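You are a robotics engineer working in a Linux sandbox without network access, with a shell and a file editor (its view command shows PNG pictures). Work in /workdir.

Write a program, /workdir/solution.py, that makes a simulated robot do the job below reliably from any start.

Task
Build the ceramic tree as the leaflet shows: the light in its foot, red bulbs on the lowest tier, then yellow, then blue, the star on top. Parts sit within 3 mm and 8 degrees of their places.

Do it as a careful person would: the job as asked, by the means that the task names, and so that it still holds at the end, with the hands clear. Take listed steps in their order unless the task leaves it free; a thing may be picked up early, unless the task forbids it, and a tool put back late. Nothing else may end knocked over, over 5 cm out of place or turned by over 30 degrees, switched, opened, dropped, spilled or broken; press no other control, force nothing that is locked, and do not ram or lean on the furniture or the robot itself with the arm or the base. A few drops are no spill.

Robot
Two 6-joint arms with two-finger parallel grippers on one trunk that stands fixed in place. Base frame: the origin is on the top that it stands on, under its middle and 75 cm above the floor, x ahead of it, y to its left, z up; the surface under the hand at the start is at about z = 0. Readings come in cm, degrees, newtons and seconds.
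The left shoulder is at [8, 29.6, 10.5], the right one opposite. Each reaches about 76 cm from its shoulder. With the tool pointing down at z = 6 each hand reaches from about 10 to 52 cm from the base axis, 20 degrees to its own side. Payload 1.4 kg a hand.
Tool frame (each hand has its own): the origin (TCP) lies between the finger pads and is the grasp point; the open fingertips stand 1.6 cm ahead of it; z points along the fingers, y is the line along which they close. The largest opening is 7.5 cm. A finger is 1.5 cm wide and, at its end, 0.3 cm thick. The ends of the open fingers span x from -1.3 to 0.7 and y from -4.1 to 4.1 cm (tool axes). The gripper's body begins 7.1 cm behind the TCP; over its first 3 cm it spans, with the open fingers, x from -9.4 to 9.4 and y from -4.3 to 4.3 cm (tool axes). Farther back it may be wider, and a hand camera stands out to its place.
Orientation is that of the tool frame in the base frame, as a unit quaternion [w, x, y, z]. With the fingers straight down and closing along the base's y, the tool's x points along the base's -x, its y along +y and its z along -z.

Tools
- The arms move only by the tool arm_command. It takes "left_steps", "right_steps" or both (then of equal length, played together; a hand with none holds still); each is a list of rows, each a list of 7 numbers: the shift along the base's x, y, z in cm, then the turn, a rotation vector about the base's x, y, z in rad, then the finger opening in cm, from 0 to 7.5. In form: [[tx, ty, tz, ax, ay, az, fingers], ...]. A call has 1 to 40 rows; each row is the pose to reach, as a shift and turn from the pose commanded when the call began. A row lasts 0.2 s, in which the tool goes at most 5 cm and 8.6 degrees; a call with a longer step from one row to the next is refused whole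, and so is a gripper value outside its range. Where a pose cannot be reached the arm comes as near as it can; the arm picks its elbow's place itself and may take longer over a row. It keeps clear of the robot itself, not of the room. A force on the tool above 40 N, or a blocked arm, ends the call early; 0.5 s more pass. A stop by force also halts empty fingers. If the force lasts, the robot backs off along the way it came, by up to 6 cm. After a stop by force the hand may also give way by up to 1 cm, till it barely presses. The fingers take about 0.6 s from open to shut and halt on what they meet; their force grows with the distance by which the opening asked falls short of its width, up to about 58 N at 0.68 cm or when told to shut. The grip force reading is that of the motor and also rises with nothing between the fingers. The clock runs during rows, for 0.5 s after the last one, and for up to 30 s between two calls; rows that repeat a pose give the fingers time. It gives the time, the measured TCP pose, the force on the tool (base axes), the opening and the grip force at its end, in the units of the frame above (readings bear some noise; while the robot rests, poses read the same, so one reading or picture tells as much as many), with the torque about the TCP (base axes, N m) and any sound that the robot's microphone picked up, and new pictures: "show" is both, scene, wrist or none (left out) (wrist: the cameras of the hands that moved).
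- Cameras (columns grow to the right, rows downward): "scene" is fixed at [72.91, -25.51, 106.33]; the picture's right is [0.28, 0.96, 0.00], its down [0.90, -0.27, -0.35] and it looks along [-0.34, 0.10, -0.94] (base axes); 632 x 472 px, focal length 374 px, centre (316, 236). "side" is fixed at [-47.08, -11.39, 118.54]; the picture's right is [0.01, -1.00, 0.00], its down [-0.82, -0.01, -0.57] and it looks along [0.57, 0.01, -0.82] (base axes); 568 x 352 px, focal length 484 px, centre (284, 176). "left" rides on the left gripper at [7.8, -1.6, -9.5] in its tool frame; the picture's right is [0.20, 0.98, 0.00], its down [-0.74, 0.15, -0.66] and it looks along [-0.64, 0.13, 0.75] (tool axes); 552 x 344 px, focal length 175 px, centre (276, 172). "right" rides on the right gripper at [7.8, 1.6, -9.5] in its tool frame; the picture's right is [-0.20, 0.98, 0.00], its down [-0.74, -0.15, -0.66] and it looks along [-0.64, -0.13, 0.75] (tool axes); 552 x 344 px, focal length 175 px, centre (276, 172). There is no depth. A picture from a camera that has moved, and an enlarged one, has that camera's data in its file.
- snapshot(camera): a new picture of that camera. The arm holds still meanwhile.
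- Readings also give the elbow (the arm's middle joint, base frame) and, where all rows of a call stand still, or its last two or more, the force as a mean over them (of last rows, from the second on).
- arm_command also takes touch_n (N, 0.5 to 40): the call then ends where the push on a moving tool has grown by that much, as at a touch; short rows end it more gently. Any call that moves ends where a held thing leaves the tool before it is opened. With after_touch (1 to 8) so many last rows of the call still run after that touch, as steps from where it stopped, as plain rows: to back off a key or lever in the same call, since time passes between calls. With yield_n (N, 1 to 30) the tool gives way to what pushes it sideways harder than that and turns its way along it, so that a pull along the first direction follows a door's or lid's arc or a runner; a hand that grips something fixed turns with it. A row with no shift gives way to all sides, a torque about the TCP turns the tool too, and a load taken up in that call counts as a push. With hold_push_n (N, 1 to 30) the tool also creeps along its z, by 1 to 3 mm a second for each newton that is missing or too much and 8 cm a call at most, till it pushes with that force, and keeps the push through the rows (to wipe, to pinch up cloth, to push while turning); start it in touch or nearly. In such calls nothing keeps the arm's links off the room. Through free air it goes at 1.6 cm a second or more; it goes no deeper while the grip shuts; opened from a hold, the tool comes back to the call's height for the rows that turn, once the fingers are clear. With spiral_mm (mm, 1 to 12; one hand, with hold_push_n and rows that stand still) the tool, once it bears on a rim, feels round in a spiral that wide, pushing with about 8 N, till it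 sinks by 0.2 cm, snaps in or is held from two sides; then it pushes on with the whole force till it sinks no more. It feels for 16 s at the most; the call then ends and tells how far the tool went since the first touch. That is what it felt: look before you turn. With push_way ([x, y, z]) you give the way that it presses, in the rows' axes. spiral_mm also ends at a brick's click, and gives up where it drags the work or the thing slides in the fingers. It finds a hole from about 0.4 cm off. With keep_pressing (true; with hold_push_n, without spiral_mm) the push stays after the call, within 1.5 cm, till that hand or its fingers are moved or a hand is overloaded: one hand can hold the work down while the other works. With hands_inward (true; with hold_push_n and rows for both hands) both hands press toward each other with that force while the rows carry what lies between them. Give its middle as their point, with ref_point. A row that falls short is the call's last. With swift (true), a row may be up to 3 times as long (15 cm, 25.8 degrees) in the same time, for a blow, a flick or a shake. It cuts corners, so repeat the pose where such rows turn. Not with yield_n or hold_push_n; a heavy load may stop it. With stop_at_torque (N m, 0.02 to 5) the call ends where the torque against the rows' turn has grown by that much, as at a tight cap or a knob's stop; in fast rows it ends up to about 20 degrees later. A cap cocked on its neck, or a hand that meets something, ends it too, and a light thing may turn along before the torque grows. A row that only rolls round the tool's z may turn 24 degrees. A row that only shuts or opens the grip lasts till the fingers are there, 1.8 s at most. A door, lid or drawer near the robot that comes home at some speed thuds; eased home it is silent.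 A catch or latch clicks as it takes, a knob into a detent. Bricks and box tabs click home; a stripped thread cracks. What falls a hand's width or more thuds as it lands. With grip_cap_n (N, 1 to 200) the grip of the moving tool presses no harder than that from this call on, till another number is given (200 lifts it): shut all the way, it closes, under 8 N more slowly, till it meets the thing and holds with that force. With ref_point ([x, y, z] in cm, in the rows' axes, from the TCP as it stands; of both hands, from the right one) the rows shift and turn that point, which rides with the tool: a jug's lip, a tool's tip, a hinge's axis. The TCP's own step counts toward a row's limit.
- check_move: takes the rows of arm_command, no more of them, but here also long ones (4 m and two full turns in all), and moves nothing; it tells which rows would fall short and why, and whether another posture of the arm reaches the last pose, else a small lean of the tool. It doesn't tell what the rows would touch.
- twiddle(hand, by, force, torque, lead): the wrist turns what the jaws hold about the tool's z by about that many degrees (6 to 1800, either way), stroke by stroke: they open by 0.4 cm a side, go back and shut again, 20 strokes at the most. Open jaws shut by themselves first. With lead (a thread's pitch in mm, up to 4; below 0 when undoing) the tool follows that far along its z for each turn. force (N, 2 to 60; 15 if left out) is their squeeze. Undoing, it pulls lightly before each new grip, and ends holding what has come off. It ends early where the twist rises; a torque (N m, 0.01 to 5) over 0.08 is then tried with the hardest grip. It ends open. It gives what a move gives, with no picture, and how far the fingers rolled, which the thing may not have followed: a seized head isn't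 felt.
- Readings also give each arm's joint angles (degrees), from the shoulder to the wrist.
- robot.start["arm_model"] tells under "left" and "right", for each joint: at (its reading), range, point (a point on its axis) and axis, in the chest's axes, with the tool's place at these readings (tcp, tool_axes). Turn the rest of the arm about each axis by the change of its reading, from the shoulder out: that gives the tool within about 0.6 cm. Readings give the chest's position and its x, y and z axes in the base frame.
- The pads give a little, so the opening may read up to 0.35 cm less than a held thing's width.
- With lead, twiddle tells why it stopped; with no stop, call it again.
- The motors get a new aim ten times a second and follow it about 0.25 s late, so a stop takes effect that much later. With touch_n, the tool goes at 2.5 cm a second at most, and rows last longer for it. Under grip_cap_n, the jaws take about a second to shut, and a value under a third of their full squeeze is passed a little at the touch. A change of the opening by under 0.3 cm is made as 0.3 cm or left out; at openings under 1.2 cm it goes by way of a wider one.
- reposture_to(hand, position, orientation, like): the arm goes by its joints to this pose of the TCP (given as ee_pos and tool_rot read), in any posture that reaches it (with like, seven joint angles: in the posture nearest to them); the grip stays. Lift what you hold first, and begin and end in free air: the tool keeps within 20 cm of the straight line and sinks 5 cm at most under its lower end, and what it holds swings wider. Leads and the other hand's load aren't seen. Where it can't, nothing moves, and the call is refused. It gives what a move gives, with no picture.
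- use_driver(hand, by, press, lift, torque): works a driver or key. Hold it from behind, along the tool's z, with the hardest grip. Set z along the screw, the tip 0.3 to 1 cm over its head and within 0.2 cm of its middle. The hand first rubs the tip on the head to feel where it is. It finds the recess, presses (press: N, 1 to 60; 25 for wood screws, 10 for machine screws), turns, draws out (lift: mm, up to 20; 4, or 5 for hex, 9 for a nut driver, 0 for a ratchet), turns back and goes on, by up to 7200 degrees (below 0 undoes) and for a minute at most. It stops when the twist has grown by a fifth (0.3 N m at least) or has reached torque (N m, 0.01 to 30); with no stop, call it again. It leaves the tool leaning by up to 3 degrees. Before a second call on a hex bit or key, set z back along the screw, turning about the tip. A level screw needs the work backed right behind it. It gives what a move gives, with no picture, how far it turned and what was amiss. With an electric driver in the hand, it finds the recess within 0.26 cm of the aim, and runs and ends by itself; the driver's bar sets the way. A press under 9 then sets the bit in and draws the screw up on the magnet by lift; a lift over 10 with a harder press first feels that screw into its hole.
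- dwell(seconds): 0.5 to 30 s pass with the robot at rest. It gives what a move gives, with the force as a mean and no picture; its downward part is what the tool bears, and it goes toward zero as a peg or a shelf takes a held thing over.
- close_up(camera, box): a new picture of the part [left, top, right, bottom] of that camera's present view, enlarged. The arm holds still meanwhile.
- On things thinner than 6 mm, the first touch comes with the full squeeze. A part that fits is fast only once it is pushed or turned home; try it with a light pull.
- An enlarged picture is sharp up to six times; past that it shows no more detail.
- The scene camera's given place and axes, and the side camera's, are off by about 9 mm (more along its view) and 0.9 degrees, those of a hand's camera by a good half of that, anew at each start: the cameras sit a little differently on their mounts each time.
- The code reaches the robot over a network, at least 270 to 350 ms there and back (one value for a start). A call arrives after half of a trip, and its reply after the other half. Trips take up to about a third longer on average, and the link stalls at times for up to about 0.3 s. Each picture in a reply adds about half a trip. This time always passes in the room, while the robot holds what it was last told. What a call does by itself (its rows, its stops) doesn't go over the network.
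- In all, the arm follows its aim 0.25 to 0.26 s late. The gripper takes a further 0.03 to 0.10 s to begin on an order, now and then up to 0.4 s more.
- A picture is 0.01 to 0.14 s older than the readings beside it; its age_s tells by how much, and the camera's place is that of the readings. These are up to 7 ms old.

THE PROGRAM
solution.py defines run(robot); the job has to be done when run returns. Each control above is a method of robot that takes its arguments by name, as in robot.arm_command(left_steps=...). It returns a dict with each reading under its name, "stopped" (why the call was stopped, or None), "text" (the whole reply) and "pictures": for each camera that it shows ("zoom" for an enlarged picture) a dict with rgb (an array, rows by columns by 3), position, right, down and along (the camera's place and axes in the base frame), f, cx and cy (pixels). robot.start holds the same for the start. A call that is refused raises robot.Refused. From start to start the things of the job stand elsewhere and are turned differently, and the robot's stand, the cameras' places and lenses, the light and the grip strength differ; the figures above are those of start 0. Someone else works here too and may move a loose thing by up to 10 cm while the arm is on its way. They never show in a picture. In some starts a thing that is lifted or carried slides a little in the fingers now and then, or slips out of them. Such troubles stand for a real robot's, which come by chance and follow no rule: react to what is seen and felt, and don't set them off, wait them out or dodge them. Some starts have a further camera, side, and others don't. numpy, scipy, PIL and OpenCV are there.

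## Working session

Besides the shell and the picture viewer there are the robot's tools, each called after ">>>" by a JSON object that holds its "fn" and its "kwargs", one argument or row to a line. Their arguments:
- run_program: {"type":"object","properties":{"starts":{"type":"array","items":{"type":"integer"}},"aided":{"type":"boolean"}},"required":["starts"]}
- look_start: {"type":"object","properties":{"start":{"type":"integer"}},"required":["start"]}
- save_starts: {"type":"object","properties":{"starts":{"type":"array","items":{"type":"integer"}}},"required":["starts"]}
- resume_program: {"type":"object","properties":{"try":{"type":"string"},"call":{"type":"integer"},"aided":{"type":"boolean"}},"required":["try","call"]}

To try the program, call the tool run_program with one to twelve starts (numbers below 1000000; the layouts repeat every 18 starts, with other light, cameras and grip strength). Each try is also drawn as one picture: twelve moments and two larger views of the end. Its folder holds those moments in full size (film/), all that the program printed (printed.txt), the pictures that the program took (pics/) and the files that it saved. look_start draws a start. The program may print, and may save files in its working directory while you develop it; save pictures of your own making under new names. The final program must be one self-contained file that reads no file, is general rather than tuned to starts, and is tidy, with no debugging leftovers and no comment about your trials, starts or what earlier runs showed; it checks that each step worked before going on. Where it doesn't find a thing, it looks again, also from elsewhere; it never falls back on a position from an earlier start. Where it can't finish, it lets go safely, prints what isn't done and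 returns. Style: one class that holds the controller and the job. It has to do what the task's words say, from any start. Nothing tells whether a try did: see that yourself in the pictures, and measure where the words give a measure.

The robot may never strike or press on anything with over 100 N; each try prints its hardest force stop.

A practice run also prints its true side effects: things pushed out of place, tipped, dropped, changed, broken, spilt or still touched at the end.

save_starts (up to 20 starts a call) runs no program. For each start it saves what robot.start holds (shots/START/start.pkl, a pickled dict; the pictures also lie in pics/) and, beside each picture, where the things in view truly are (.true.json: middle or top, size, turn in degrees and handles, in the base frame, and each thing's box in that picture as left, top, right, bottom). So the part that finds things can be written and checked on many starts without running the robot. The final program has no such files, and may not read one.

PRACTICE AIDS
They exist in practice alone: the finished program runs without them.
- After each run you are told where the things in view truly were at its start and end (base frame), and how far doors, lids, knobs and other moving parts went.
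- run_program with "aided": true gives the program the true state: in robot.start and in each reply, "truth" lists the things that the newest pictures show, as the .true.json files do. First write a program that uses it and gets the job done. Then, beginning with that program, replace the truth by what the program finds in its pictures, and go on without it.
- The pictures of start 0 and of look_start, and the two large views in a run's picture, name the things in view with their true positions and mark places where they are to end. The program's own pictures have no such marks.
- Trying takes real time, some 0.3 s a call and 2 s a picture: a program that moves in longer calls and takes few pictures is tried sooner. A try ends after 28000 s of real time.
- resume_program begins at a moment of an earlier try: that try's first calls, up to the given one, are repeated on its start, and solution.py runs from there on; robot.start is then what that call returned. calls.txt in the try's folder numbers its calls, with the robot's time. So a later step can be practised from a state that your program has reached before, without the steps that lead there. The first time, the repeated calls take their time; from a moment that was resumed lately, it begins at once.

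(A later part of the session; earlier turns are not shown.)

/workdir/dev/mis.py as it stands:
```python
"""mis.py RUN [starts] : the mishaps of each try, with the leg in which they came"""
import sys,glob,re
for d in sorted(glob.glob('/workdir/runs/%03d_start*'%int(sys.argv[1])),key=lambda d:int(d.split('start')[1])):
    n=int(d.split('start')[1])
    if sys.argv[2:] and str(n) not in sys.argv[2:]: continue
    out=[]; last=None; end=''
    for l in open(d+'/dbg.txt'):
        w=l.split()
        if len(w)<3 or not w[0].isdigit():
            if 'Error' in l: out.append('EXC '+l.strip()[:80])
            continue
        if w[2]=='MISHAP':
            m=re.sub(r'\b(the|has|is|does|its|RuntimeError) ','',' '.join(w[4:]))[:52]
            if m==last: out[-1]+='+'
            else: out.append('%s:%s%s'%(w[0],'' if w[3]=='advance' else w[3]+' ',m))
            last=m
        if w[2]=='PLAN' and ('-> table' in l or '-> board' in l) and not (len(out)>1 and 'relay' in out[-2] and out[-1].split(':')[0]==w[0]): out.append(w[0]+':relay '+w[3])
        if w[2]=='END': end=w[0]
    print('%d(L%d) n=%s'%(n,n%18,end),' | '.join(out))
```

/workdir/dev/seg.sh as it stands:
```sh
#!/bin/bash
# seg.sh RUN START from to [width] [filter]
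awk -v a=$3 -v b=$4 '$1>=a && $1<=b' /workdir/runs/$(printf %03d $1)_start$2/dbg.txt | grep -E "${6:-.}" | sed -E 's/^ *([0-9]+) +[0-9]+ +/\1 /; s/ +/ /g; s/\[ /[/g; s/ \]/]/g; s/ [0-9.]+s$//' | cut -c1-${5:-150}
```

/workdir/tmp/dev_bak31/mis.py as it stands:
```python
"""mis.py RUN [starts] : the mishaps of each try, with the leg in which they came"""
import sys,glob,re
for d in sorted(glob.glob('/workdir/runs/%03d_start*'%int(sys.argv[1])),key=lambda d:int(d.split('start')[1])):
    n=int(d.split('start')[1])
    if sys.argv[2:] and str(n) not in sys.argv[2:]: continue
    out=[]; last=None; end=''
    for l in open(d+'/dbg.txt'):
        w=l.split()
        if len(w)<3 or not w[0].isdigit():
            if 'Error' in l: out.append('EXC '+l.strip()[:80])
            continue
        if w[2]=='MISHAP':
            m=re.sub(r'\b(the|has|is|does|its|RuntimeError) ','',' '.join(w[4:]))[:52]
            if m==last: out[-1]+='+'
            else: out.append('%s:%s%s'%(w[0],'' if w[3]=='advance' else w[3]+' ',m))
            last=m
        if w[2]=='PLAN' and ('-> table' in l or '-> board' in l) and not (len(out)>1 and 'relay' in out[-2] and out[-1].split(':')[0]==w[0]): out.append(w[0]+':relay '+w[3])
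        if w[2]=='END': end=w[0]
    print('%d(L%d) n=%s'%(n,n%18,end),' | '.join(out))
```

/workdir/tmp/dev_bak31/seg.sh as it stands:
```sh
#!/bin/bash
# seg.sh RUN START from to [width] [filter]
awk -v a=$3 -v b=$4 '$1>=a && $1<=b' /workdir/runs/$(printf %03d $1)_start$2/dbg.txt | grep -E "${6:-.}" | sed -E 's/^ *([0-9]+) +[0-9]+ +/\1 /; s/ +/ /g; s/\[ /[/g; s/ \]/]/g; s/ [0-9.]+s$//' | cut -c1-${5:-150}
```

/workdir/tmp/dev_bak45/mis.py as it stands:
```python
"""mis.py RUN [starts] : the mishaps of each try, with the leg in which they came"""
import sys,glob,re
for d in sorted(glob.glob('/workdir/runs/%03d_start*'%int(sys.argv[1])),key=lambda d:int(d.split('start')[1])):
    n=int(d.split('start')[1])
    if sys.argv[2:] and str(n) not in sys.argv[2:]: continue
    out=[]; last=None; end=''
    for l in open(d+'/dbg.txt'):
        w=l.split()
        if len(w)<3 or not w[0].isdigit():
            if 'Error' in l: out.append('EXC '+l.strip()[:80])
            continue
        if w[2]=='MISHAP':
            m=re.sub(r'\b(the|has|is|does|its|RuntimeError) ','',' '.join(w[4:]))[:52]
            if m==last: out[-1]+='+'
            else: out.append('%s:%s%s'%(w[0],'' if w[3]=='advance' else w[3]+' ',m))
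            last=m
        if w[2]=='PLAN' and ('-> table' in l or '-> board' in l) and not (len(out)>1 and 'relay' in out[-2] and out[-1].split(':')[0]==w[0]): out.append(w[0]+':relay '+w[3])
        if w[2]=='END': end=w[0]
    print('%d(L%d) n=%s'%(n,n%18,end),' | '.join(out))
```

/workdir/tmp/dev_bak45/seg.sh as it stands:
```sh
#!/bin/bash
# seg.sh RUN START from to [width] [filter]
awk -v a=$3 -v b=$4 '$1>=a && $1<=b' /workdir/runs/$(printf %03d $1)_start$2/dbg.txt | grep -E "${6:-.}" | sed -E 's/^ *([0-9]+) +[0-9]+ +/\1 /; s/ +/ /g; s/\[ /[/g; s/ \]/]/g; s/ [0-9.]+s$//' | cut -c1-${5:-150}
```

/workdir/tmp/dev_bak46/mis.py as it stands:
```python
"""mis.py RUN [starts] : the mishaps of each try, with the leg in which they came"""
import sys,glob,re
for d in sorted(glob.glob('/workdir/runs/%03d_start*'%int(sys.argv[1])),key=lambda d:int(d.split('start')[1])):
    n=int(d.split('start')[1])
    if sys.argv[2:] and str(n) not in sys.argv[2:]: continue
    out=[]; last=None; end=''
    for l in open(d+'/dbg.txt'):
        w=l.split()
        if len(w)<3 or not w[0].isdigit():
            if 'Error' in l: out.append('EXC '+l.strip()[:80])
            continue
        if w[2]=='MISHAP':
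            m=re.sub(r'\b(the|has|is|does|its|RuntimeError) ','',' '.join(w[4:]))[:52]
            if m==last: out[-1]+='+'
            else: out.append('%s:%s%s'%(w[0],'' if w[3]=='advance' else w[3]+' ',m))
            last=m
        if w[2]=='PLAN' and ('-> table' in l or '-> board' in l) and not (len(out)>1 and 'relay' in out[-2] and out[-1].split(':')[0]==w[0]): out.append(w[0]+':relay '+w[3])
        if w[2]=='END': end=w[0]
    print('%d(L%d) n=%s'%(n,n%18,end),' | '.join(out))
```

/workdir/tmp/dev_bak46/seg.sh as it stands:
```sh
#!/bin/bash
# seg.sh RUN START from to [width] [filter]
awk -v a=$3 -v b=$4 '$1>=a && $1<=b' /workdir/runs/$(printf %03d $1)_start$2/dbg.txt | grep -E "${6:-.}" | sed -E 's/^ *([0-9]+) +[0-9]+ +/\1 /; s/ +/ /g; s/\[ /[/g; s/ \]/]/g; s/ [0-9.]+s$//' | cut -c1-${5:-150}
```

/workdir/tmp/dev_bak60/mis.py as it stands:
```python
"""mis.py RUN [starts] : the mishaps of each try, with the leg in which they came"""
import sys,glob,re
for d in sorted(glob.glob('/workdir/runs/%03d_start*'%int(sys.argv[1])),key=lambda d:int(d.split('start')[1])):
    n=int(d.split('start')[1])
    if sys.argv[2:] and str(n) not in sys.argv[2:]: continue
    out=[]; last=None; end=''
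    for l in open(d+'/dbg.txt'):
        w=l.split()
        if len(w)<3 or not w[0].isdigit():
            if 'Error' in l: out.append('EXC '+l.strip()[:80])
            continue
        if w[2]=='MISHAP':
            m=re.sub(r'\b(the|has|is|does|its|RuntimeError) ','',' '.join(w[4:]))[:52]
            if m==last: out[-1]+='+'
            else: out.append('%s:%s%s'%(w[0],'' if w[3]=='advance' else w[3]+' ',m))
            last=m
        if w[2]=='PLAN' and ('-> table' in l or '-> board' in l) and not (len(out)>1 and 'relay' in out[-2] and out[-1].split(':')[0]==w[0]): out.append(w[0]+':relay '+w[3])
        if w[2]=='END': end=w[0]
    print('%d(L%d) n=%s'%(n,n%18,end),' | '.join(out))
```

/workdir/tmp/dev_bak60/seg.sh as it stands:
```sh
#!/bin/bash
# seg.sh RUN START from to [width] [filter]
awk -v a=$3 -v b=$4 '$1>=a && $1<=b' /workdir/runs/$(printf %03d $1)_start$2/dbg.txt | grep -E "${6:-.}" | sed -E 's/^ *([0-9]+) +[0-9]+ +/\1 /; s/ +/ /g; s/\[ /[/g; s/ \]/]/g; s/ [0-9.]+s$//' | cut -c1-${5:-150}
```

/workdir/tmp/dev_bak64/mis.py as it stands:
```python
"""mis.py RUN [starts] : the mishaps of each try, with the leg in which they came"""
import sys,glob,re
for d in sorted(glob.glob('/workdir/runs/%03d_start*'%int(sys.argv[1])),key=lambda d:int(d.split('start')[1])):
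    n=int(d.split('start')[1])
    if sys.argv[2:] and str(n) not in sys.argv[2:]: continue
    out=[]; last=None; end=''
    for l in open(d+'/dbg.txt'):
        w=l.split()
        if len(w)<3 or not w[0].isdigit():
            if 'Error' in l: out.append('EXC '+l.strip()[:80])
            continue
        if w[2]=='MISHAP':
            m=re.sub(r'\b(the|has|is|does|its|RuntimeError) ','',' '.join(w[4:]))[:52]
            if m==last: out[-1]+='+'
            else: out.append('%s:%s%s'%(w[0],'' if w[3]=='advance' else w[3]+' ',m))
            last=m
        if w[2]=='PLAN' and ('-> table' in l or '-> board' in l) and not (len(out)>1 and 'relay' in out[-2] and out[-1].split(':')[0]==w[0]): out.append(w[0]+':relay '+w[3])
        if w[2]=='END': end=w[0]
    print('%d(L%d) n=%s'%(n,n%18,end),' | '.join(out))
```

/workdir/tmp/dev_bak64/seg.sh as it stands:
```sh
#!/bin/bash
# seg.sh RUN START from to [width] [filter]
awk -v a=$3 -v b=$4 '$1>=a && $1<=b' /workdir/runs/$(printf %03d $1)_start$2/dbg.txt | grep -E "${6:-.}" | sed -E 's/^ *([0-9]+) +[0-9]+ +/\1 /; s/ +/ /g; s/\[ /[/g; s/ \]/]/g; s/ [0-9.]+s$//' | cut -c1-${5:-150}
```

>>> {"fn": "run_program", "kwargs": {
  "starts": [144,145,146,147,148,150,151,153,154,157,159,167]
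}}

```text
start 144: the program ran to its end; ended at 1014 s after 586 calls; force stops 0; side effects: none; picture: runs/064_start144/film.png
truly, at the start (base frame, cm): tree foot middle [38.5, -22.3, 2.8], turned -45.0 degrees; battery light middle [36.5, -39.7, 1.3], turned -81.0 degrees; large tree tier middle [68.2, -40.9, 3.0], turned 154.0 degrees; red peg bulb middle [21.0, -17.1, 1.9], turned 170.0 degrees; red peg bulb middle [38.1, 12.9, 1.9], turned -68.0 degrees; red peg bulb middle [37.1, 2.8, 1.9], turned -63.0 degrees; red peg bulb middle [51.1, -35.5, 1.9], turned -108.0 degrees; medium tree tier middle [58.0, -24.0, 2.8], turned -45.0 degrees; yellow peg bulb middle [52.7, -10.8, 1.9], turned -172.0 degrees; yellow peg bulb middle [10.5, 5.4, 1.9], turned 50.0 degrees; yellow peg bulb middle [44.3, -5.8, 1.9], turned -15.0 degrees; yellow peg bulb middle [48.9, -16.6, 1.9], turned -89.0 degrees; small tree tier middle [5.5, 11.3, 2.6], turned 46.0 degrees; blue peg bulb middle [46.8, -13.5, 1.9], turned -90.0 degrees; blue peg bulb middle [21.5, -25.0, 1.9], turned -109.0 degrees; blue peg bulb middle [50.2, -29.4, 1.9], turned -69.0 degrees
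truly, at the end (base frame, cm): tree foot middle [38.5, -22.3, 2.8], turned -45.0 degrees; battery light middle [38.5, -22.2, 5.7], turned -78.0 degrees; large tree tier middle [38.5, -22.3, 7.0], turned 136.0 degrees; red peg bulb middle [38.4, -15.1, 6.6], turned -97.0 degrees; red peg bulb middle [38.7, -29.4, 6.6], turned -38.0 degrees; red peg bulb middle [45.7, -22.1, 6.6], turned -89.0 degrees; red peg bulb middle [31.4, -22.4, 6.6], turned -77.0 degrees; medium tree tier middle [38.6, -22.2, 11.2], turned -44.0 degrees; yellow peg bulb middle [42.6, -18.1, 11.0], turned -154.0 degrees; yellow peg bulb middle [34.6, -26.4, 11.0], turned 22.0 degrees; yellow peg bulb middle [34.4, -18.2, 11.0], turned -89.0 degrees; yellow peg bulb middle [42.7, -26.2, 11.0], turned -134.0 degrees; small tree tier middle [38.6, -22.2, 15.0], turned -44.0 degrees; blue peg bulb middle [43.0, -22.1, 15.0], turned -74.0 degrees; blue peg bulb middle [38.7, -26.6, 15.0], turned -139.0 degrees; blue peg bulb middle [38.5, -17.7, 15.0], turned -53.0 degrees
The tree is built.

start 145: the program ran to its end; ended at 772 s after 467 calls; force stops 0; side effects: none; picture: runs/064_start145/film.png
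truly, at the start (base frame, cm): tree foot middle [28.4, -29.5, 2.8], turned 132.0 degrees; battery light middle [45.4, -35.7, 1.3], turned 43.0 degrees; large tree tier middle [51.4, -51.1, 3.0], turned 2.0 degrees; red peg bulb middle [24.7, 8.3, 1.9], turned 66.0 degrees; red peg bulb middle [43.2, -24.8, 1.9], turned -149.0 degrees; red peg bulb middle [8.4, 14.5, 1.9], turned -133.0 degrees; red peg bulb middle [39.3, -37.5, 1.9], turned 141.0 degrees; medium tree tier middle [58.5, -26.2, 2.8], turned -38.0 degrees; yellow peg bulb middle [51.4, -15.9, 1.9], turned 48.0 degrees; yellow peg bulb middle [33.2, 14.8, 1.9], turned 170.0 degrees; yellow peg bulb middle [9.7, -3.8, 1.9], turned -39.0 degrees; yellow peg bulb middle [30.7, 4.8, 1.9], turned 46.0 degrees; small tree tier middle [17.7, -22.2, 2.6], turned -46.0 degrees; blue peg bulb middle [38.3, -8.8, 1.9], turned 144.0 degrees; blue peg bulb middle [49.2, -9.1, 1.9], turned 18.0 degrees; blue peg bulb middle [42.6, -5.6, 1.9], turned 80.0 degrees
truly, at the end (base frame, cm): tree foot middle [32.8, -27.6, 2.8], turned 121.0 degrees; battery light middle [32.8, -27.5, 5.7], turned 42.0 degrees; large tree tier middle [32.8, -27.6, 7.0], turned 31.0 degrees; red peg bulb middle [34.6, -20.7, 6.6], turned 108.0 degrees; red peg bulb middle [25.9, -25.9, 6.6], turned 150.0 degrees; red peg bulb middle [31.0, -34.5, 6.6], turned 167.0 degrees; red peg bulb middle [39.7, -29.4, 6.6], turned 128.0 degrees; medium tree tier middle [32.9, -27.6, 11.2], turned 32.0 degrees; yellow peg bulb middle [28.0, -30.7, 11.0], turned 50.0 degrees; yellow peg bulb middle [29.8, -22.8, 11.0], turned 94.0 degrees; yellow peg bulb middle [35.9, -32.5, 11.0], turned -144.0 degrees; yellow peg bulb middle [37.7, -24.6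, 11.0], turned 62.0 degrees; small tree tier middle [32.9, -27.7, 15.0], turned 32.0 degrees; blue peg bulb middle [37.2, -28.7, 15.0], turned 101.0 degrees; blue peg bulb middle [33.8, -23.4, 15.0], turned 80.0 degrees; blue peg bulb middle [28.5, -26.7, 15.0], turned 48.0 degrees
The tree is built.

start 146: the program ran to its end; ended at 874 s after 520 calls; force stops 0; side effects: none; picture: runs/064_start146/film.png
truly, at the start (base frame, cm): tree foot middle [22.8, -31.1, 2.8], turned -127.0 degrees; battery light middle [51.7, -44.7, 1.3], turned -108.0 degrees; large tree tier middle [59.9, -53.8, 3.0], turned -54.0 degrees; red peg bulb middle [16.3, 6.4, 1.9], turned -1.0 degrees; red peg bulb middle [27.6, 7.6, 1.9], turned -168.0 degrees; red peg bulb middle [38.5, -4.2, 1.9], turned 136.0 degrees; red peg bulb middle [21.5, -17.2, 1.9], turned 178.0 degrees; medium tree tier middle [55.8, -28.8, 2.8], turned -16.0 degrees; yellow peg bulb middle [43.0, -19.6, 1.9], turned -111.0 degrees; yellow peg bulb middle [15.5, 12.5, 1.9], turned 64.0 degrees; yellow peg bulb middle [39.8, -22.3, 1.9], turned 45.0 degrees; yellow peg bulb middle [33.0, -21.9, 1.9], turned -1.0 degrees; small tree tier middle [5.8, 9.4, 2.6], turned 57.0 degrees; blue peg bulb middle [32.7, -27.5, 1.9], turned -135.0 degrees; blue peg bulb middle [13.5, -23.8, 1.9], turned -104.0 degrees; blue peg bulb middle [30.0, -20.0, 1.9], turned 164.0 degrees
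truly, at the end (base frame, cm): tree foot middle [36.0, -43.5, 2.8], turned -120.0 degrees; battery light middle [35.9, -43.5, 5.7], turned -109.0 degrees; large tree tier middle [36.0, -43.5, 7.0], turned -29.0 degrees; red peg bulb middle [42.8, -41.6, 6.6], turned -1.0 degrees; red peg bulb middle [34.1, -36.6, 6.6], turned 117.0 degrees; red peg bulb middle [29.1, -45.4, 6.6], turned 136.0 degrees; red peg bulb middle [37.9, -50.3, 6.6], turned 88.0 degrees; medium tree tier middle [35.9, -43.5, 11.2], turned -29.0 degrees; yellow peg bulb middle [30.9, -40.6, 11.0], turned -139.0 degrees; yellow peg bulb middle [38.7, -38.5, 11.0], turned -40.0 degrees; yellow peg bulb middle [33.1, -48.5, 11.0], turned 13.0 degrees; small tree tier middle [35.9, -43.5, 15.0], turned -121.0 degrees; blue peg bulb middle [31.6, -44.6, 15.0], turned -106.0 degrees; blue peg bulb middle [40.3, -42.5, 15.0], turned 1.0 degrees; blue peg bulb middle [34.9, -39.2, 15.0], turned 133.0 degrees; blue peg bulb middle [37.1, -47.8, 15.0], turned -101.0 degrees
The tree is built.

start 147: the program ran to its end; ended at 878 s after 513 calls; force stops 0; side effects: none; picture: runs/064_start147/film.png
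truly, at the start (base frame, cm): tree foot middle [37.0, -24.8, 2.8], turned -131.0 degrees; battery light middle [33.6, -43.1, 1.3], turned -7.0 degrees; large tree tier middle [51.3, -45.7, 3.0], turned -157.0 degrees; red peg bulb middle [41.9, -11.5, 1.9], turned -163.0 degrees; red peg bulb middle [11.9, -0.2, 1.9], turned 138.0 degrees; red peg bulb middle [27.1, 9.6, 1.9], turned 48.0 degrees; red peg bulb middle [28.4, 2.9, 1.9], turned -96.0 degrees; medium tree tier middle [58.9, -28.6, 2.8], turned -49.0 degrees; yellow peg bulb middle [50.1, -21.6, 1.9], turned -51.0 degrees; yellow peg bulb middle [47.2, -7.5, 1.9], turned -109.0 degrees; yellow peg bulb middle [20.3, -18.8, 1.9], turned 44.0 degrees; yellow peg bulb middle [14.8, 0.1, 0.6], turned 43.0 degrees; small tree tier middle [12.1, 10.0, 2.6], turned -46.0 degrees; blue peg bulb middle [31.4, 16.4, 1.9], turned -127.0 degrees; blue peg bulb middle [27.0, -35.5, 1.9], turned -70.0 degrees; blue peg bulb middle [24.9, 20.6, 1.9], turned 152.0 degrees
truly, at the end (base frame, cm): tree foot middle [37.1, -24.8, 2.8], turned -131.0 degrees; battery light middle [37.1, -24.8, 5.7], turned -17.0 degrees; large tree tier middle [37.0, -24.8, 7.0], turned -130.0 degrees; red peg bulb middle [36.4, -17.7, 6.6], turned -67.0 degrees; red peg bulb middle [29.9, -25.4, 6.6], turned 38.0 degrees; red peg bulb middle [44.1, -24.1, 6.6], turned -150.0 degrees; medium tree tier middle [37.0, -24.7, 11.2], turned 51.0 degrees; yellow peg bulb middle [32.5, -21.1, 11.0], turned -75.0 degrees; yellow peg bulb middle [33.4, -29.2, 11.0], turned -103.0 degrees; yellow peg bulb middle [41.5, -28.4, 11.0], turned 21.0 degrees; yellow peg bulb middle [40.6, -20.3, 11.0], turned -69.0 degrees; small tree tier middle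 [37.0, -24.7, 15.0], turned -129.0 degrees; blue peg bulb middle [36.5, -20.3, 15.0], turned 165.0 degrees; blue peg bulb middle [41.5, -24.2, 15.0], turned -34.0 degrees; blue peg bulb middle [37.5, -29.1, 15.0], turned 144.0 degrees; blue peg bulb middle [32.6, -25.2, 15.0], turned -67.0 degrees
The tree is built.

start 148: the program ran to its end; ended at 1024 s after 608 calls; force stops 0; side effects: none; picture: runs/064_start148/film.png
truly, at the start (base frame, cm): tree foot middle [37.7, -22.8, 2.8], turned -41.0 degrees; battery light middle [53.1, -13.4, 1.3], turned -25.0 degrees; large tree tier middle [51.3, -45.7, 3.0], turned -54.0 degrees; red peg bulb middle [33.4, -33.0, 1.9], turned -18.0 degrees; red peg bulb middle [44.2, -12.3, 1.9], turned -77.0 degrees; red peg bulb middle [48.0, -11.7, 1.9], turned 152.0 degrees; red peg bulb middle [46.7, -7.8, 1.9], turned 41.0 degrees; medium tree tier middle [59.6, -29.5, 2.8], turned -147.0 degrees; yellow peg bulb middle [39.8, -37.3, 1.9], turned -75.0 degrees; yellow peg bulb middle [29.4, -33.4, 1.9], turned 47.0 degrees; yellow peg bulb middle [40.1, -7.6, 1.9], turned 81.0 degrees; yellow peg bulb middle [19.4, -26.9, 1.9], turned 156.0 degrees; small tree tier middle [25.2, 16.8, 2.6], turned 35.0 degrees; blue peg bulb middle [27.8, 7.7, 1.9], turned -48.0 degrees; blue peg bulb middle [48.0, -34.4, 1.9], turned -78.0 degrees; blue peg bulb middle [23.0, 3.9, 2.5], turned 123.0 degrees
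truly, at the end (base frame, cm): tree foot middle [37.7, -22.8, 2.8], turned -41.0 degrees; battery light middle [37.8, -22.8, 5.7], turned -7.0 degrees; large tree tier middle [37.7, -22.8, 7.0], turned 48.0 degrees; red peg bulb middle [38.2, -29.9, 6.6], turned -59.0 degrees; red peg bulb middle [44.8, -22.4, 6.6], turned -116.0 degrees; red peg bulb middle [30.6, -23.2, 6.6], turned 171.0 degrees; red peg bulb middle [37.3, -15.7, 6.6], turned 104.0 degrees; medium tree tier middle [37.7, -22.8, 11.2], turned -132.0 degrees; yellow peg bulb middle [33.5, -18.9, 11.0], turned -132.0 degrees; yellow peg bulb middle [41.6, -18.5, 11.0], turned 94.0 degrees; yellow peg bulb middle [33.9, -27.1, 11.0], turned 71.0 degrees; yellow peg bulb middle [42.0, -26.6, 11.0], turned 130.0 degrees; small tree tier middle [37.8, -22.7, 15.0], turned 47.0 degrees; blue peg bulb middle [38.0, -27.2, 15.0], turned -30.0 degrees; blue peg bulb middle [33.4, -22.9, 15.0], turned -121.0 degrees; blue peg bulb middle [42.2, -22.6, 15.0], turned 26.0 degrees
The tree is built.

start 150: the program ran to its end; ended at 1127 s after 681 calls; force stops 0; side effects: none; picture: runs/064_start150/film.png
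truly, at the start (base frame, cm): tree foot middle [53.1, -1.0, 2.8], turned -3.0 degrees; battery light middle [59.9, -12.9, 1.3], turned 119.0 degrees; large tree tier middle [80.0, -9.6, 3.0], turned 14.0 degrees; red peg bulb middle [9.3, -7.4, 1.9], turned 73.0 degrees; red peg bulb middle [31.3, 12.0, 1.9], turned -124.0 degrees; red peg bulb middle [9.8, 15.5, 1.9], turned 26.0 degrees; red peg bulb middle [25.8, 24.5, 1.9], turned -60.0 degrees; medium tree tier middle [69.1, 13.0, 2.8], turned -8.0 degrees; yellow peg bulb middle [31.9, 18.4, 1.9], turned -119.0 degrees; yellow peg bulb middle [65.6, -0.6, 1.9], turned -155.0 degrees; yellow peg bulb middle [29.1, -5.8, 1.9], turned 104.0 degrees; yellow peg bulb middle [16.1, 13.2, 1.9], turned -24.0 degrees; small tree tier middle [28.8, -12.8, 2.6], turned 92.0 degrees; blue peg bulb middle [49.6, -15.5, 1.9], turned -127.0 degrees; blue peg bulb middle [58.2, 8.9, 1.9], turned 84.0 degrees; blue peg bulb middle [26.3, 16.9, 1.9], turned -166.0 degrees
truly, at the end (base frame, cm): tree foot middle [41.0, -20.2, 2.8], turned 90.0 degrees; battery light middle [41.0, -20.2, 5.7], turned 90.0 degrees; large tree tier middle [41.1, -20.2, 7.0], turned 89.0 degrees; red peg bulb middle [36.1, -15.1, 6.6], turned 176.0 degrees; red peg bulb middle [35.9, -25.1, 6.6], turned -169.0 degrees; red peg bulb middle [46.0, -25.4, 6.6], turned -61.0 degrees; medium tree tier middle [41.1, -20.2, 11.2], turned -91.0 degrees; yellow peg bulb middle [41.2, -14.5, 11.0], turned -133.0 degrees; yellow peg bulb middle [46.9, -20.3, 11.0], turned -111.0 degrees; yellow peg bulb middle [35.4, -20.1, 11.0], turned 104.0 degrees; yellow peg bulb middle [41.0, -25.9, 11.0], turned 17.0 degrees; small tree tier middle [41.2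, -20.3, 15.0], turned -1.0 degrees; blue peg bulb middle [38.1, -17.1, 15.0], turned -154.0 degrees; blue peg bulb middle [44.3, -23.5, 15.0], turned 84.0 degrees; blue peg bulb middle [38.0, -23.4, 15.0], turned -167.0 degrees; blue peg bulb middle [44.4, -17.2, 15.0], turned -127.0 degrees
The tree is built.

start 151: the program ran to its end; ended at 747 s after 444 calls; force stops 0; side effects: none; picture: runs/064_start151/film.png
truly, at the start (base frame, cm): tree foot middle [40.8, -19.0, 2.8], turned -49.0 degrees; battery light middle [50.9, -36.8, 1.3], turned 24.0 degrees; large tree tier middle [59.1, -46.4, 3.0], turned 136.0 degrees; red peg bulb middle [28.3, -29.9, 1.9], turned -18.0 degrees; red peg bulb middle [43.6, -0.8, 1.9], turned 104.0 degrees; red peg bulb middle [4.7, -7.6, 1.9], turned -27.0 degrees; red peg bulb middle [45.6, -8.9, 1.9], turned 126.0 degrees; medium tree tier middle [58.0, -24.0, 2.8], turned -45.0 degrees; yellow peg bulb middle [38.2, 3.8, 1.9], turned -95.0 degrees; yellow peg bulb middle [14.8, -29.4, 1.9], turned -110.0 degrees; yellow peg bulb middle [32.1, -36.2, 1.9], turned 27.0 degrees; yellow peg bulb middle [34.7, -3.4, 1.9], turned -125.0 degrees; small tree tier middle [16.2, 8.9, 2.6], turned 17.0 degrees; blue peg bulb middle [29.3, -21.9, 1.9], turned 173.0 degrees; blue peg bulb middle [45.4, -29.1, 1.9], turned 76.0 degrees; blue peg bulb middle [24.6, 5.1, 1.9], turned -121.0 degrees
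truly, at the end (base frame, cm): tree foot middle [40.8, -19.0, 2.8], turned -49.0 degrees; battery light middle [40.8, -18.9, 5.7], turned 50.0 degrees; large tree tier middle [40.8, -18.9, 7.0], turned -139.0 degrees; red peg bulb middle [33.7, -18.4, 6.6], turned -52.0 degrees; red peg bulb middle [40.2, -26.1, 6.6], turned 145.0 degrees; red peg bulb middle [47.9, -19.5, 6.6], turned -107.0 degrees; red peg bulb middle [41.4, -11.8, 6.6], turned 151.0 degrees; medium tree tier middle [40.8, -18.9, 11.2], turned -49.0 degrees; yellow peg bulb middle [36.4, -22.6, 11.0], turned -113.0 degrees; yellow peg bulb middle [45.2, -15.1, 11.0], turned 54.0 degrees; yellow peg bulb middle [37.1, -14.5, 11.0], turned -174.0 degrees; small tree tier middle [40.8, -18.9, 15.0], turned -49.0 degrees; blue peg bulb middle [45.3, -19.3, 15.0], turned 169.0 degrees; blue peg bulb middle [40.5, -23.4, 15.0], turned 72.0 degrees; blue peg bulb middle [36.4, -18.6, 15.0], turned -170.0 degrees; blue peg bulb middle [41.2, -14.5, 15.0], turned -69.0 degrees
The tree is built.

start 153: the program ran to its end; ended at 1191 s after 686 calls; force stops 0; side effects: none; picture: runs/064_start153/film.png
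truly, at the start (base frame, cm): tree foot middle [36.8, -26.3, 2.8], turned -46.0 degrees; battery light middle [49.5, -36.5, 1.3], turned 110.0 degrees; large tree tier middle [56.4, -45.0, 3.0], turned -41.0 degrees; red peg bulb middle [19.8, -22.8, 1.9], turned -140.0 degrees; red peg bulb middle [20.8, 7.6, 1.9], turned -28.0 degrees; red peg bulb middle [30.4, 6.7, 1.9], turned -86.0 degrees; red peg bulb middle [24.6, -30.1, 1.9], turned -38.0 degrees; medium tree tier middle [58.0, -24.0, 2.8], turned -45.0 degrees; yellow peg bulb middle [30.3, -20.3, 1.9], turned -45.0 degrees; yellow peg bulb middle [50.9, -17.5, 1.9], turned -55.0 degrees; yellow peg bulb middle [9.5, -3.8, 1.9], turned -153.0 degrees; yellow peg bulb middle [23.5, -26.9, 1.9], turned 127.0 degrees; small tree tier middle [17.1, 19.1, 2.6], turned 177.0 degrees; blue peg bulb middle [30.4, -37.5, 1.9], turned -131.0 degrees; blue peg bulb middle [13.1, -1.9, 0.6], turned -139.0 degrees; blue peg bulb middle [45.5, -11.7, 1.9], turned 132.0 degrees
truly, at the end (base frame, cm): tree foot middle [36.8, -26.3, 2.8], turned -46.0 degrees; large tree tier middle [36.8, -26.3, 7.0], turned 44.0 degrees; red peg bulb middle [36.7, -33.4, 6.6], turned 55.0 degrees; red peg bulb middle [36.8, -19.2, 6.6], turned 31.0 degrees; red peg bulb middle [29.6, -26.3, 6.6], turned -133.0 degrees; red peg bulb middle [43.9, -26.4, 6.6], turned 40.0 degrees; medium tree tier middle [36.7, -26.3, 11.2], turned -44.0 degrees; yellow peg bulb middle [40.9, -30.4, 11.0], turned 75.0 degrees; yellow peg bulb middle [32.7, -30.4, 11.0], turned -10.0 degrees; yellow peg bulb middle [32.6, -22.3, 11.0], turned 87.0 degrees; yellow peg bulb middle [40.7, -22.2, 11.0], turned -145.0 degrees; small tree tier middle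 [36.7, -26.3, 15.0], turned 134.0 degrees; blue peg bulb middle [36.7, -30.8, 15.0], turned -133.0 degrees; blue peg bulb middle [27.5, 8.0, 0.6], turned 46.0 degrees; blue peg bulb middle [32.3, -26.3, 15.0], turned 99.0 degrees; blue peg bulb middle [36.8, -21.9, 15.0], turned 149.0 degrees
Not done: 1 x blue bulb on the small tier.
Not done: 1 x tip on the small tier.
Not done: 1 x star on the tip.

start 154: the program ran to its end; ended at 1100 s after 587 calls; force stops 0; side effects: none; picture: runs/064_start154/film.png
truly, at the start (base frame, cm): tree foot middle [15.2, -10.2, 2.8], turned 23.0 degrees; battery light middle [29.1, -3.3, 1.3], turned 110.0 degrees; large tree tier middle [44.0, -38.7, 3.0], turned -163.0 degrees; red peg bulb middle [45.5, 15.9, 1.9], turned 130.0 degrees; red peg bulb middle [44.3, 1.3, 1.9], turned 42.0 degrees; red peg bulb middle [38.1, -0.8, 1.9], turned 130.0 degrees; red peg bulb middle [48.8, 12.4, 1.9], turned -137.0 degrees; medium tree tier middle [42.0, -16.9, 2.8], turned -94.0 degrees; yellow peg bulb middle [20.3, 12.7, 1.9], turned -167.0 degrees; yellow peg bulb middle [46.6, 27.0, 0.6], turned -139.0 degrees; yellow peg bulb middle [39.5, 47.4, 1.9], turned 144.0 degrees; yellow peg bulb middle [24.8, -22.8, 1.9], turned -119.0 degrees; small tree tier middle [50.0, 41.3, 2.6], turned -62.0 degrees; blue peg bulb middle [35.3, -5.6, 1.9], turned -70.0 degrees; blue peg bulb middle [45.1, -3.7, 1.9], turned 59.0 degrees; blue peg bulb middle [33.7, 30.5, 1.9], turned -2.0 degrees
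truly, at the end (base frame, cm): tree foot middle [24.3, -11.9, 2.8], turned 30.0 degrees; battery light middle [24.3, -12.0, 5.7], turned 96.0 degrees; large tree tier middle [24.3, -11.8, 7.0], turned -149.0 degrees; red peg bulb middle [17.3, -10.1, 6.6], turned 159.0 degrees; red peg bulb middle [31.2, -13.6, 6.6], turned 164.0 degrees; medium tree tier middle [24.3, -11.8, 11.2], turned -59.0 degrees; yellow peg bulb middle [19.4, -14.8, 11.0], turned -165.0 degrees; yellow peg bulb middle [27.3, -16.7, 11.0], turned 45.0 degrees; yellow peg bulb middle [21.3, -6.9, 11.0], turned 55.0 degrees; yellow peg bulb middle [29.2, -8.8, 11.0], turned -71.0 degrees; small tree tier middle [24.3, -11.8, 15.0], turned -150.0 degrees; blue peg bulb middle [28.6, -12.9, 15.0], turned -23.0 degrees; blue peg bulb middle [23.2, -16.1, 15.0], turned 121.0 degrees; blue peg bulb middle [20.0, -10.7, 15.0], turned -91.0 degrees; tree tip middle [24.4, -11.8, 18.6], turned 30.0 degrees; gold star middle [24.4, -11.8, 22.6], turned -61.0 degrees
The tree is built.

start 157: the program ran to its end; ended at 1093 s after 659 calls; force stops 0; side effects: none; picture: runs/064_start157/film.png
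truly, at the start (base frame, cm): tree foot middle [31.5, -3.0, 2.8], turned -90.0 degrees; battery light middle [41.9, -2.4, 1.3], turned -151.0 degrees; large tree tier middle [32.9, -35.8, 3.0], turned -80.0 degrees; red peg bulb middle [11.6, 20.0, 1.9], turned -134.0 degrees; red peg bulb middle [44.5, 17.3, 1.9], turned 68.0 degrees; red peg bulb middle [19.1, -4.2, 1.9], turned -114.0 degrees; red peg bulb middle [47.1, 24.7, 1.9], turned -115.0 degrees; medium tree tier middle [33.7, -19.4, 2.8], turned -86.0 degrees; yellow peg bulb middle [45.7, 29.8, 1.9], turned -154.0 degrees; yellow peg bulb middle [47.7, -3.3, 1.9], turned 120.0 degrees; yellow peg bulb middle [50.0, -12.9, 1.9], turned -86.0 degrees; yellow peg bulb middle [46.6, 21.2, 1.9], turned 145.0 degrees; small tree tier middle [25.1, 44.7, 2.6], turned 64.0 degrees; blue peg bulb middle [25.3, 32.0, 1.9], turned 152.0 degrees; blue peg bulb middle [44.2, 13.3, 1.9], turned 47.0 degrees; blue peg bulb middle [35.3, 28.0, 0.6], turned 0.0 degrees
truly, at the end (base frame, cm): tree foot middle [31.5, -3.0, 2.8], turned -90.0 degrees; large tree tier middle [31.5, -2.9, 7.0], turned 0.0 degrees; red peg bulb middle [36.5, -8.0, 6.6], turned -74.0 degrees; red peg bulb middle [26.5, 2.2, 6.6], turned -23.0 degrees; red peg bulb middle [26.4, -8.0, 6.6], turned -160.0 degrees; red peg bulb middle [36.6, 2.1, 6.6], turned 169.0 degrees; medium tree tier middle [31.5, -2.9, 11.2], turned 1.0 degrees; yellow peg bulb middle [31.4, 2.8, 11.0], turned 135.0 degrees; yellow peg bulb middle [25.8, -3.1, 11.0], turned 91.0 degrees; yellow peg bulb middle [31.6, -8.6, 11.0], turned -66.0 degrees; yellow peg bulb middle [37.2, -2.8, 11.0], turned 71.0 degrees; small tree tier middle [31.5, -2.9, 15.0],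 turned -89.0 degrees; blue peg bulb middle [28.4, -6.1, 15.0], turned 124.0 degrees; blue peg bulb middle [28.3, 0.2, 15.0], turned 79.0 degrees; blue peg bulb middle [34.7, -6.0, 15.0], turned 5.0 degrees; blue peg bulb middle [34.6, 0.3, 15.0], turned -72.0 degrees
The tree is built.

start 159: the program ran to its end; ended at 819 s after 483 calls; force stops 0; side effects: none; picture: runs/064_start159/film.png
truly, at the start (base frame, cm): tree foot middle [39.6, -21.0, 2.8], turned 140.0 degrees; battery light middle [44.8, -35.3, 1.3], turned 143.0 degrees; large tree tier middle [65.4, -38.5, 3.0], turned 136.0 degrees; red peg bulb middle [24.3, 7.5, 1.9], turned 128.0 degrees; red peg bulb middle [7.1, -13.6, 1.9], turned -29.0 degrees; red peg bulb middle [24.3, -24.8, 1.9], turned 162.0 degrees; red peg bulb middle [44.1, -9.1, 1.9], turned -52.0 degrees; medium tree tier middle [58.0, -24.0, 2.8], turned -45.0 degrees; yellow peg bulb middle [37.1, 2.8, 1.9], turned -132.0 degrees; yellow peg bulb middle [48.5, -29.7, 1.9], turned 178.0 degrees; yellow peg bulb middle [29.2, 2.2, 1.9], turned 165.0 degrees; yellow peg bulb middle [6.1, -8.0, 1.9], turned -112.0 degrees; small tree tier middle [8.4, 8.2, 2.6], turned 20.0 degrees; blue peg bulb middle [51.6, -14.8, 1.9], turned -19.0 degrees; blue peg bulb middle [17.3, -16.9, 1.9], turned -52.0 degrees; blue peg bulb middle [39.5, 12.4, 1.9], turned -6.0 degrees
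truly, at the end (base frame, cm): tree foot middle [39.6, -21.0, 2.8], turned 140.0 degrees; battery light middle [39.5, -21.1, 5.7], turned 177.0 degrees; large tree tier middle [39.6, -21.1, 7.0], turned 140.0 degrees; red peg bulb middle [32.5, -21.7, 6.6], turned 102.0 degrees; red peg bulb middle [46.7, -20.4, 6.6], turned -55.0 degrees; red peg bulb middle [40.2, -28.2, 6.6], turned 17.0 degrees; red peg bulb middle [39.0, -14.0, 6.6], turned 12.0 degrees; medium tree tier middle [39.7, -21.1, 11.2], turned -40.0 degrees; yellow peg bulb middle [35.9, -25.5, 11.0], turned -143.0 degrees; yellow peg bulb middle [43.4, -16.7, 11.0], turned 154.0 degrees; yellow peg bulb middle [35.2, -17.4, 11.0], turned 95.0 degrees; yellow peg bulb middle [44.1, -24.8, 11.0], turned 177.0 degrees; small tree tier middle [39.7, -21.1, 15.0], turned -39.0 degrees; blue peg bulb middle [39.2, -16.6, 15.0], turned -14.0 degrees; blue peg bulb middle [44.2, -20.6, 15.0], turned -63.0 degrees; blue peg bulb middle [40.2, -25.5, 15.0], turned 28.0 degrees
The tree is built.

start 167: the program ran to its end; ended at 1478 s after 871 calls; force stops 0; side effects: none; picture: runs/064_start167/film.png
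truly, at the start (base frame, cm): tree foot middle [58.1, 7.3, 2.8], turned 82.0 degrees; battery light middle [42.7, -18.7, 1.3], turned 138.0 degrees; large tree tier middle [79.3, -15.6, 3.0], turned 14.0 degrees; red peg bulb middle [32.8, -13.8, 1.9], turned -128.0 degrees; red peg bulb middle [21.4, -7.9, 1.9], turned -111.0 degrees; red peg bulb middle [30.2, -9.0, 1.9], turned 7.0 degrees; red peg bulb middle [42.6, 9.6, 1.9], turned 137.0 degrees; medium tree tier middle [80.2, 11.1, 2.8], turned 131.0 degrees; yellow peg bulb middle [32.6, 11.5, 1.9], turned -29.0 degrees; yellow peg bulb middle [49.5, -14.4, 1.9], turned 44.0 degrees; yellow peg bulb middle [53.0, -3.2, 1.9], turned 25.0 degrees; yellow peg bulb middle [47.0, -3.3, 1.9], turned -171.0 degrees; small tree tier middle [24.9, 22.0, 2.6], turned -92.0 degrees; blue peg bulb middle [56.7, 17.7, 1.9], turned -151.0 degrees; blue peg bulb middle [58.1, -15.0, 1.9], turned -67.0 degrees; blue peg bulb middle [14.1, 4.4, 1.9], turned -134.0 degrees
truly, at the end (base frame, cm): tree foot middle [32.6, -23.6, 2.8], turned 1.0 degrees; battery light middle [32.5, -23.5, 5.7], turned 139.0 degrees; large tree tier middle [32.6, -23.5, 7.0], turned 1.0 degrees; red peg bulb middle [27.6, -28.6, 6.6], turned -157.0 degrees; red peg bulb middle [37.7, -28.6, 6.6], turned 155.0 degrees; red peg bulb middle [37.6, -18.4, 6.6], turned 38.0 degrees; red peg bulb middle [27.5, -18.5, 6.6], turned 19.0 degrees; medium tree tier middle [32.7, -23.6, 11.2], turned 90.0 degrees; yellow peg bulb middle [32.7, -29.3, 11.0], turned -44.0 degrees; yellow peg bulb middle [26.9, -23.6, 11.0], turned 44.0 degrees; yellow peg bulb middle [38.4, -23.5, 11.0], turned -64.0 degrees; yellow peg bulb middle [32.7, -17.9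, 11.0], turned -127.0 degrees; small tree tier middle [32.7, -23.6, 15.0], turned 180.0 degrees; blue peg bulb middle [35.8, -26.8, 15.0], turned 178.0 degrees; blue peg bulb middle [29.6, -20.4, 15.0], turned -113.0 degrees; blue peg bulb middle [29.5, -26.7, 15.0], turned -166.0 degrees
The tree is built.
```

```bash
cd /workdir; python3 dev/mis.py 64 | cut -c1-170 | head -70
```

```text
144(L0) n=586 
145(L1) n=467 57:relay foot
146(L2) n=520 44:relay foot | 205:right hand lost sight of work | 210:medium tier not where it was
147(L3) n=513 268:relay yellow
148(L4) n=608 422:blue bulb not go into place+
150(L6) n=681 37:relay foot | 302:relay medium
151(L7) n=444 
153(L9) n=686 392:relay blue | 430:left hand lost sight of work+ | 436:relay blue+ | 459:relay blue+ | 483:relay blue+ | 506:relay blue+ | 528:relay blue+ | 552:relay blu
154(L10) n=587 93:relay foot | 350:relay yellow
157(L13) n=659 361:left arm was stopped: stopped in row 6 (left hand):  | 378:small tier not where it was | 537:blue bulb not stayed in place
159(L15) n=483 
167(L5) n=871 43:relay foot | 69:relay foot | 147:relay large | 192:right hand not see work | 212:right hand lost sight of work | 213:relay large | 323:left hand lost sig
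```

```bash
cd /workdir; bash dev/seg.sh 64 153 385 540 170 "PLAN|MISHAP|REL rel|SEARCH|FLIP|MAKE" | head -60
```

```text
392 REL released [0.03 0.05 -0.] tilt [-0.65 0.34] yaw 0.0 sd [0.11 0.04 0.09] host [36.99 -26.53 12.46] ht 0.0
392 PLAN blue bulb [14.5 -3.2 0.6] left tilt -82 cost 22.1 -> table None [27.1 6.4 0.6]
413 REL released [0.01 0.02 -0.02] tilt [-0.25 -0.07] yaw -0.0 sd [0.13 0.14 0.25] host [0. 0. 0.] ht 0.0
413 PLAN blue bulb [27.1 6.4 0.6] left tilt 68 cost 10.9 -> small tier 3 [41.4 -26.5 13.1]
430 MISHAP advance RuntimeError the left hand has lost sight of its work
431 PLAN blue bulb [41.3 -26.5 18.5] left tilt 99 cost 4.3 -> small tier 3 [41.5 -26.4 13.1]
435 MISHAP advance RuntimeError the left hand has lost sight of its work
436 PLAN blue bulb [41.4 -26.4 16.6] left tilt 99 cost 18.0 -> table None [27.1 6.4 0.6]
444 REL released [0.02 -0.04 -0.02] tilt [0.34 0.37] yaw -0.0 sd [0.13 0.12 0.12] host [0. 0. 0.] ht 0.0
444 PLAN blue bulb [27.1 6.4 0.6] left tilt 105 cost 14.5 -> small tier 3 [41.5 -26.4 13.2]
458 MISHAP advance RuntimeError the left hand has lost sight of its work
459 PLAN blue bulb [41.7 -26.5 17.6] left tilt 99 cost 18.1 -> table None [30.7 5.3 0.6]
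467 REL released [-0.02 0.05 0.] tilt [-0.47 0.11] yaw 0.0 sd [0.13 0.1 0.18] host [0. 0. 0.] ht 0.0
467 PLAN blue bulb [30.7 5.3 0.6] left tilt 82 cost 16.9 -> small tier 3 [41.5 -26.4 13.1]
482 MISHAP advance RuntimeError the left hand has lost sight of its work
483 PLAN blue bulb [41.5 -26.8 17.8] left tilt 99 cost 18.0 -> table None [27.1 6.4 0.6]
491 REL released [0.13 -0.1 -0.02] tilt [0.68 0.47] yaw -0.0 sd [0.13 0.11 0.12] host [0. 0. 0.] ht 0.0
491 PLAN blue bulb [27.2 6.4 0.6] left tilt 98 cost 18.8 -> small tier 3 [41.5 -26.5 13.1]
505 MISHAP advance RuntimeError the left hand has lost sight of its work
506 PLAN blue bulb [41.6 -26.7 17.8] left tilt 99 cost 18.0 -> table None [30.7 5.3 0.6]
514 REL released [-0.06 0.03 0.] tilt [-0.52 0.3] yaw 0.0 sd [0.13 0.1 0.15] host [0. 0. 0.] ht 0.0
514 PLAN blue bulb [30.7 5.3 0.6] left tilt 98 cost 17.8 -> small tier 3 [41.5 -26.5 13.2]
527 MISHAP advance RuntimeError the left hand has lost sight of its work
528 PLAN blue bulb [41.8 -26.7 17.7] left tilt 99 cost 18.0 -> table None [30.7 5.3 0.6]
536 REL released [-0.05 0.09 0.] tilt [-0.41 0.4] yaw 0.0 sd [0.13 0.1 0.15] host [0. 0. 0.] ht 0.0
536 PLAN blue bulb [30.7 5.3 0.6] left tilt 98 cost 17.3 -> small tier 3 [41.6 -26.5 13.2]
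```

```bash
cd /workdir; bash dev/seg.sh 64 153 405 437 190 | head -60
```

```text
405 slide [0. -0. 6.] miss [0.17 0.01 -0.17] F [-0. -1. -1.] w 0.95
406 pic left f699 blue:1.00/0 star:0.99/2 board:0.67/0
407 route left [28.7 9.4 5.5] [-46. 11. 107. 60. 7. 73.] miss [-0.03 0.01 0.02]
408 slide [0.03 -0.01 -3.57] miss [-0.03 -0.02 0.23] F [-1. -0. 0.] w 0.95
409 pic left f676 blue:1.00/0
409 REL aligned [-0.05 -0.01 0.67] tilt [-0.18 0.04] yaw 0.3 sd [0.14 0.42 0.42] host [0. 0. 0.] ht 0.0
410 slide [-0. 0. -1.17] miss [0.09 0.05 0.43] F [-0. 0. 6.] w 0.95
410 REL down [0.04 0.03 -0.07] tilt [-0.22 0.07] yaw 0.3 sd [0.14 0.42 0.42] host [0. 0. 0.] ht 0.0
411 release -> 1.75 [-0.15 0.09 0.04]
412 slide [-0. 0. 4.08] miss [0.05 0.03 -0.15] F [0. -0. -0.] w 1.75
413 pic left f699 blue:1.00/0
413 REL released [0.01 0.02 -0.02] tilt [-0.25 -0.07] yaw -0.0 sd [0.13 0.14 0.25] host [0. 0. 0.] ht 0.0
413 PLAN blue bulb [27.1 6.4 0.6] left tilt 68 cost 10.9 -> small tier 3 [41.4 -26.5 13.1]
415 route left [28.4 8.9 7.5] [-24. 12. 110. 62. 22. -83.] miss [-0.13 0.01 0.04]
416 pic left f174 blue:1.00/0 tip:0.98/1
417 slide [0.17 0.02 -4.71] miss [0.07 0.05 -0.01] F [0. -1. 2.] w 2.75
418 pic left f699 blue:0.94/0
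419 alight [-0.02 -0.09 -1.25] miss [0.15 -0.01 0.09] F [1. 1. 2.] w 2.75
420 pic left f699 blue:0.97/5
421 alight [-0.25 0. -0.16] miss [0.14 -0. 0.18] F [2. 1. 3.] w 2.75
422 pic left f699 blue:0.97/1
423 grip -> 1.07 16.8
424 slide [-0. -0. 6.] miss [-0.11 0.14 -0.34] F [-1. 0. 0.] w 1.07
425 pic left f699 blue:0.98/1
427 route left [41.2 -25.5 21.5] [-53. 50. 37. 26. 20. 8.] miss [0.07 -0.16 0.45]
428 pic left f234 small:0.72/7 blue:0.80/0 blue:1.00/3 blue:1.00/0
429 alight [-0.39 0.22 -4.14] miss [-0.1 0.01 -1.] F [2. -0. 0.] w 1.07
430 pic left f689 !small:0.42/4 !small:0.36/1 !small:0.42/4 !blue:0.60/0 blue:0.67/1 blue:0.94/1
430 MISHAP advance RuntimeError the left hand has lost sight of its work
431 slide [0. -0. 4.] miss [-0.12 0.02 0.99] F [-2. 2. -0.] w 1.07
431 PLAN blue bulb [41.3 -26.5 18.5] left tilt 99 cost 4.3 -> small tier 3 [41.5 -26.4 13.1]
432 route left [41.4 -25.1 20.2] [-49. 57. 28. 31. 37. 16.] miss [-0.08 -0.03 0.12]
433 SWAY 0.31 deg 0.05 cm
433 pic left f277 !small:0.59/9 !small:0.56/2 small:0.59/9 blue:0.83/1 blue:0.95/3 blue:1.00/4
434 alight [0.21 0.33 -2.91] miss [0.03 -0.27 -0.24] F [-0. -0. 1.] w 1.07
435 pic left f635 !small:0.24/2 !small:0.30/2 !small:0.24/2 blue:0.88/1
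435 MISHAP advance RuntimeError the left hand has lost sight of its work
436 slide [0. -0. 2.] miss [-0.15 0.19 0.14] F [-1. 1. -1.] w 1.07
436 PLAN blue bulb [41.4 -26.4 16.6] left tilt 99 cost 18.0 -> table None [27.1 6.4 0.6]
```

```bash
cd /workdir; grep -E "^ *(45[5-8]|48[0-2]|50[3-5]) " runs/064_start153/dbg.txt | cut -c1-150; python3 dev/ov.py 64:153 3 552 428 430 433 435 458 482
```

```text
 455  1130   route left [ 41.7 -25.3  21.1] [-44.  60.  58. -56.  57. -24.] miss [-0.05  0.07  0.5 ]
 456  1131   pic left f243 !small:0.46/0 !small:0.42/2 small:0.46/0 !blue:0.56/0 blue:0.62/0 blue:0.98/3 0.2s
 457  1135   alight [ 0.17 -0.06 -4.13] miss [-0.09 -0.09 -0.22] F [-1.  1.  0.] w 1.05
 458  1137   pic left f485 !small:0.19/1 !small:0.12/4 !small:0.19/1 !blue:0.47/0 !blue:0.44/1 !blue:0.56/0 blue:0.47/0 medium:0.78/4 yellow:0.95/1 bl
 458  1137 MISHAP advance RuntimeError the left hand has lost sight of its work
 480  1203   pic left f228 !small:0.54/1 !small:0.48/0 small:0.54/1 blue:0.63/0 blue:0.97/1 blue:1.00/3 0.2s
 481  1207   alight [ 0.14 -0.09 -4.08] miss [-0.07 -0.17 -0.03] F [-1.  0.  1.] w 1.05
 482  1208   pic left f607 !small:0.22/0 !small:0.25/5 !small:0.22/0 blue:0.75/1 0.2s
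 482  1208 MISHAP advance RuntimeError the left hand has lost sight of its work
 503  1274   pic left f261 !small:0.53/0 !small:0.42/0 small:0.53/0 !blue:0.58/0 blue:0.67/0 blue:1.00/1 0.3s
 504  1278   alight [ 0.12 -0.01 -3.65] miss [-0.15 -0.07  0.33] F [ 1. -1.  0.] w 1.05
 505  1279   pic left f537 !small:0.16/3 !small:0.51/7 !small:0.16/3 blue:0.66/1 yellow:0.98/0 0.2s
 505  1279 MISHAP advance RuntimeError the left hand has lost sight of its work
```

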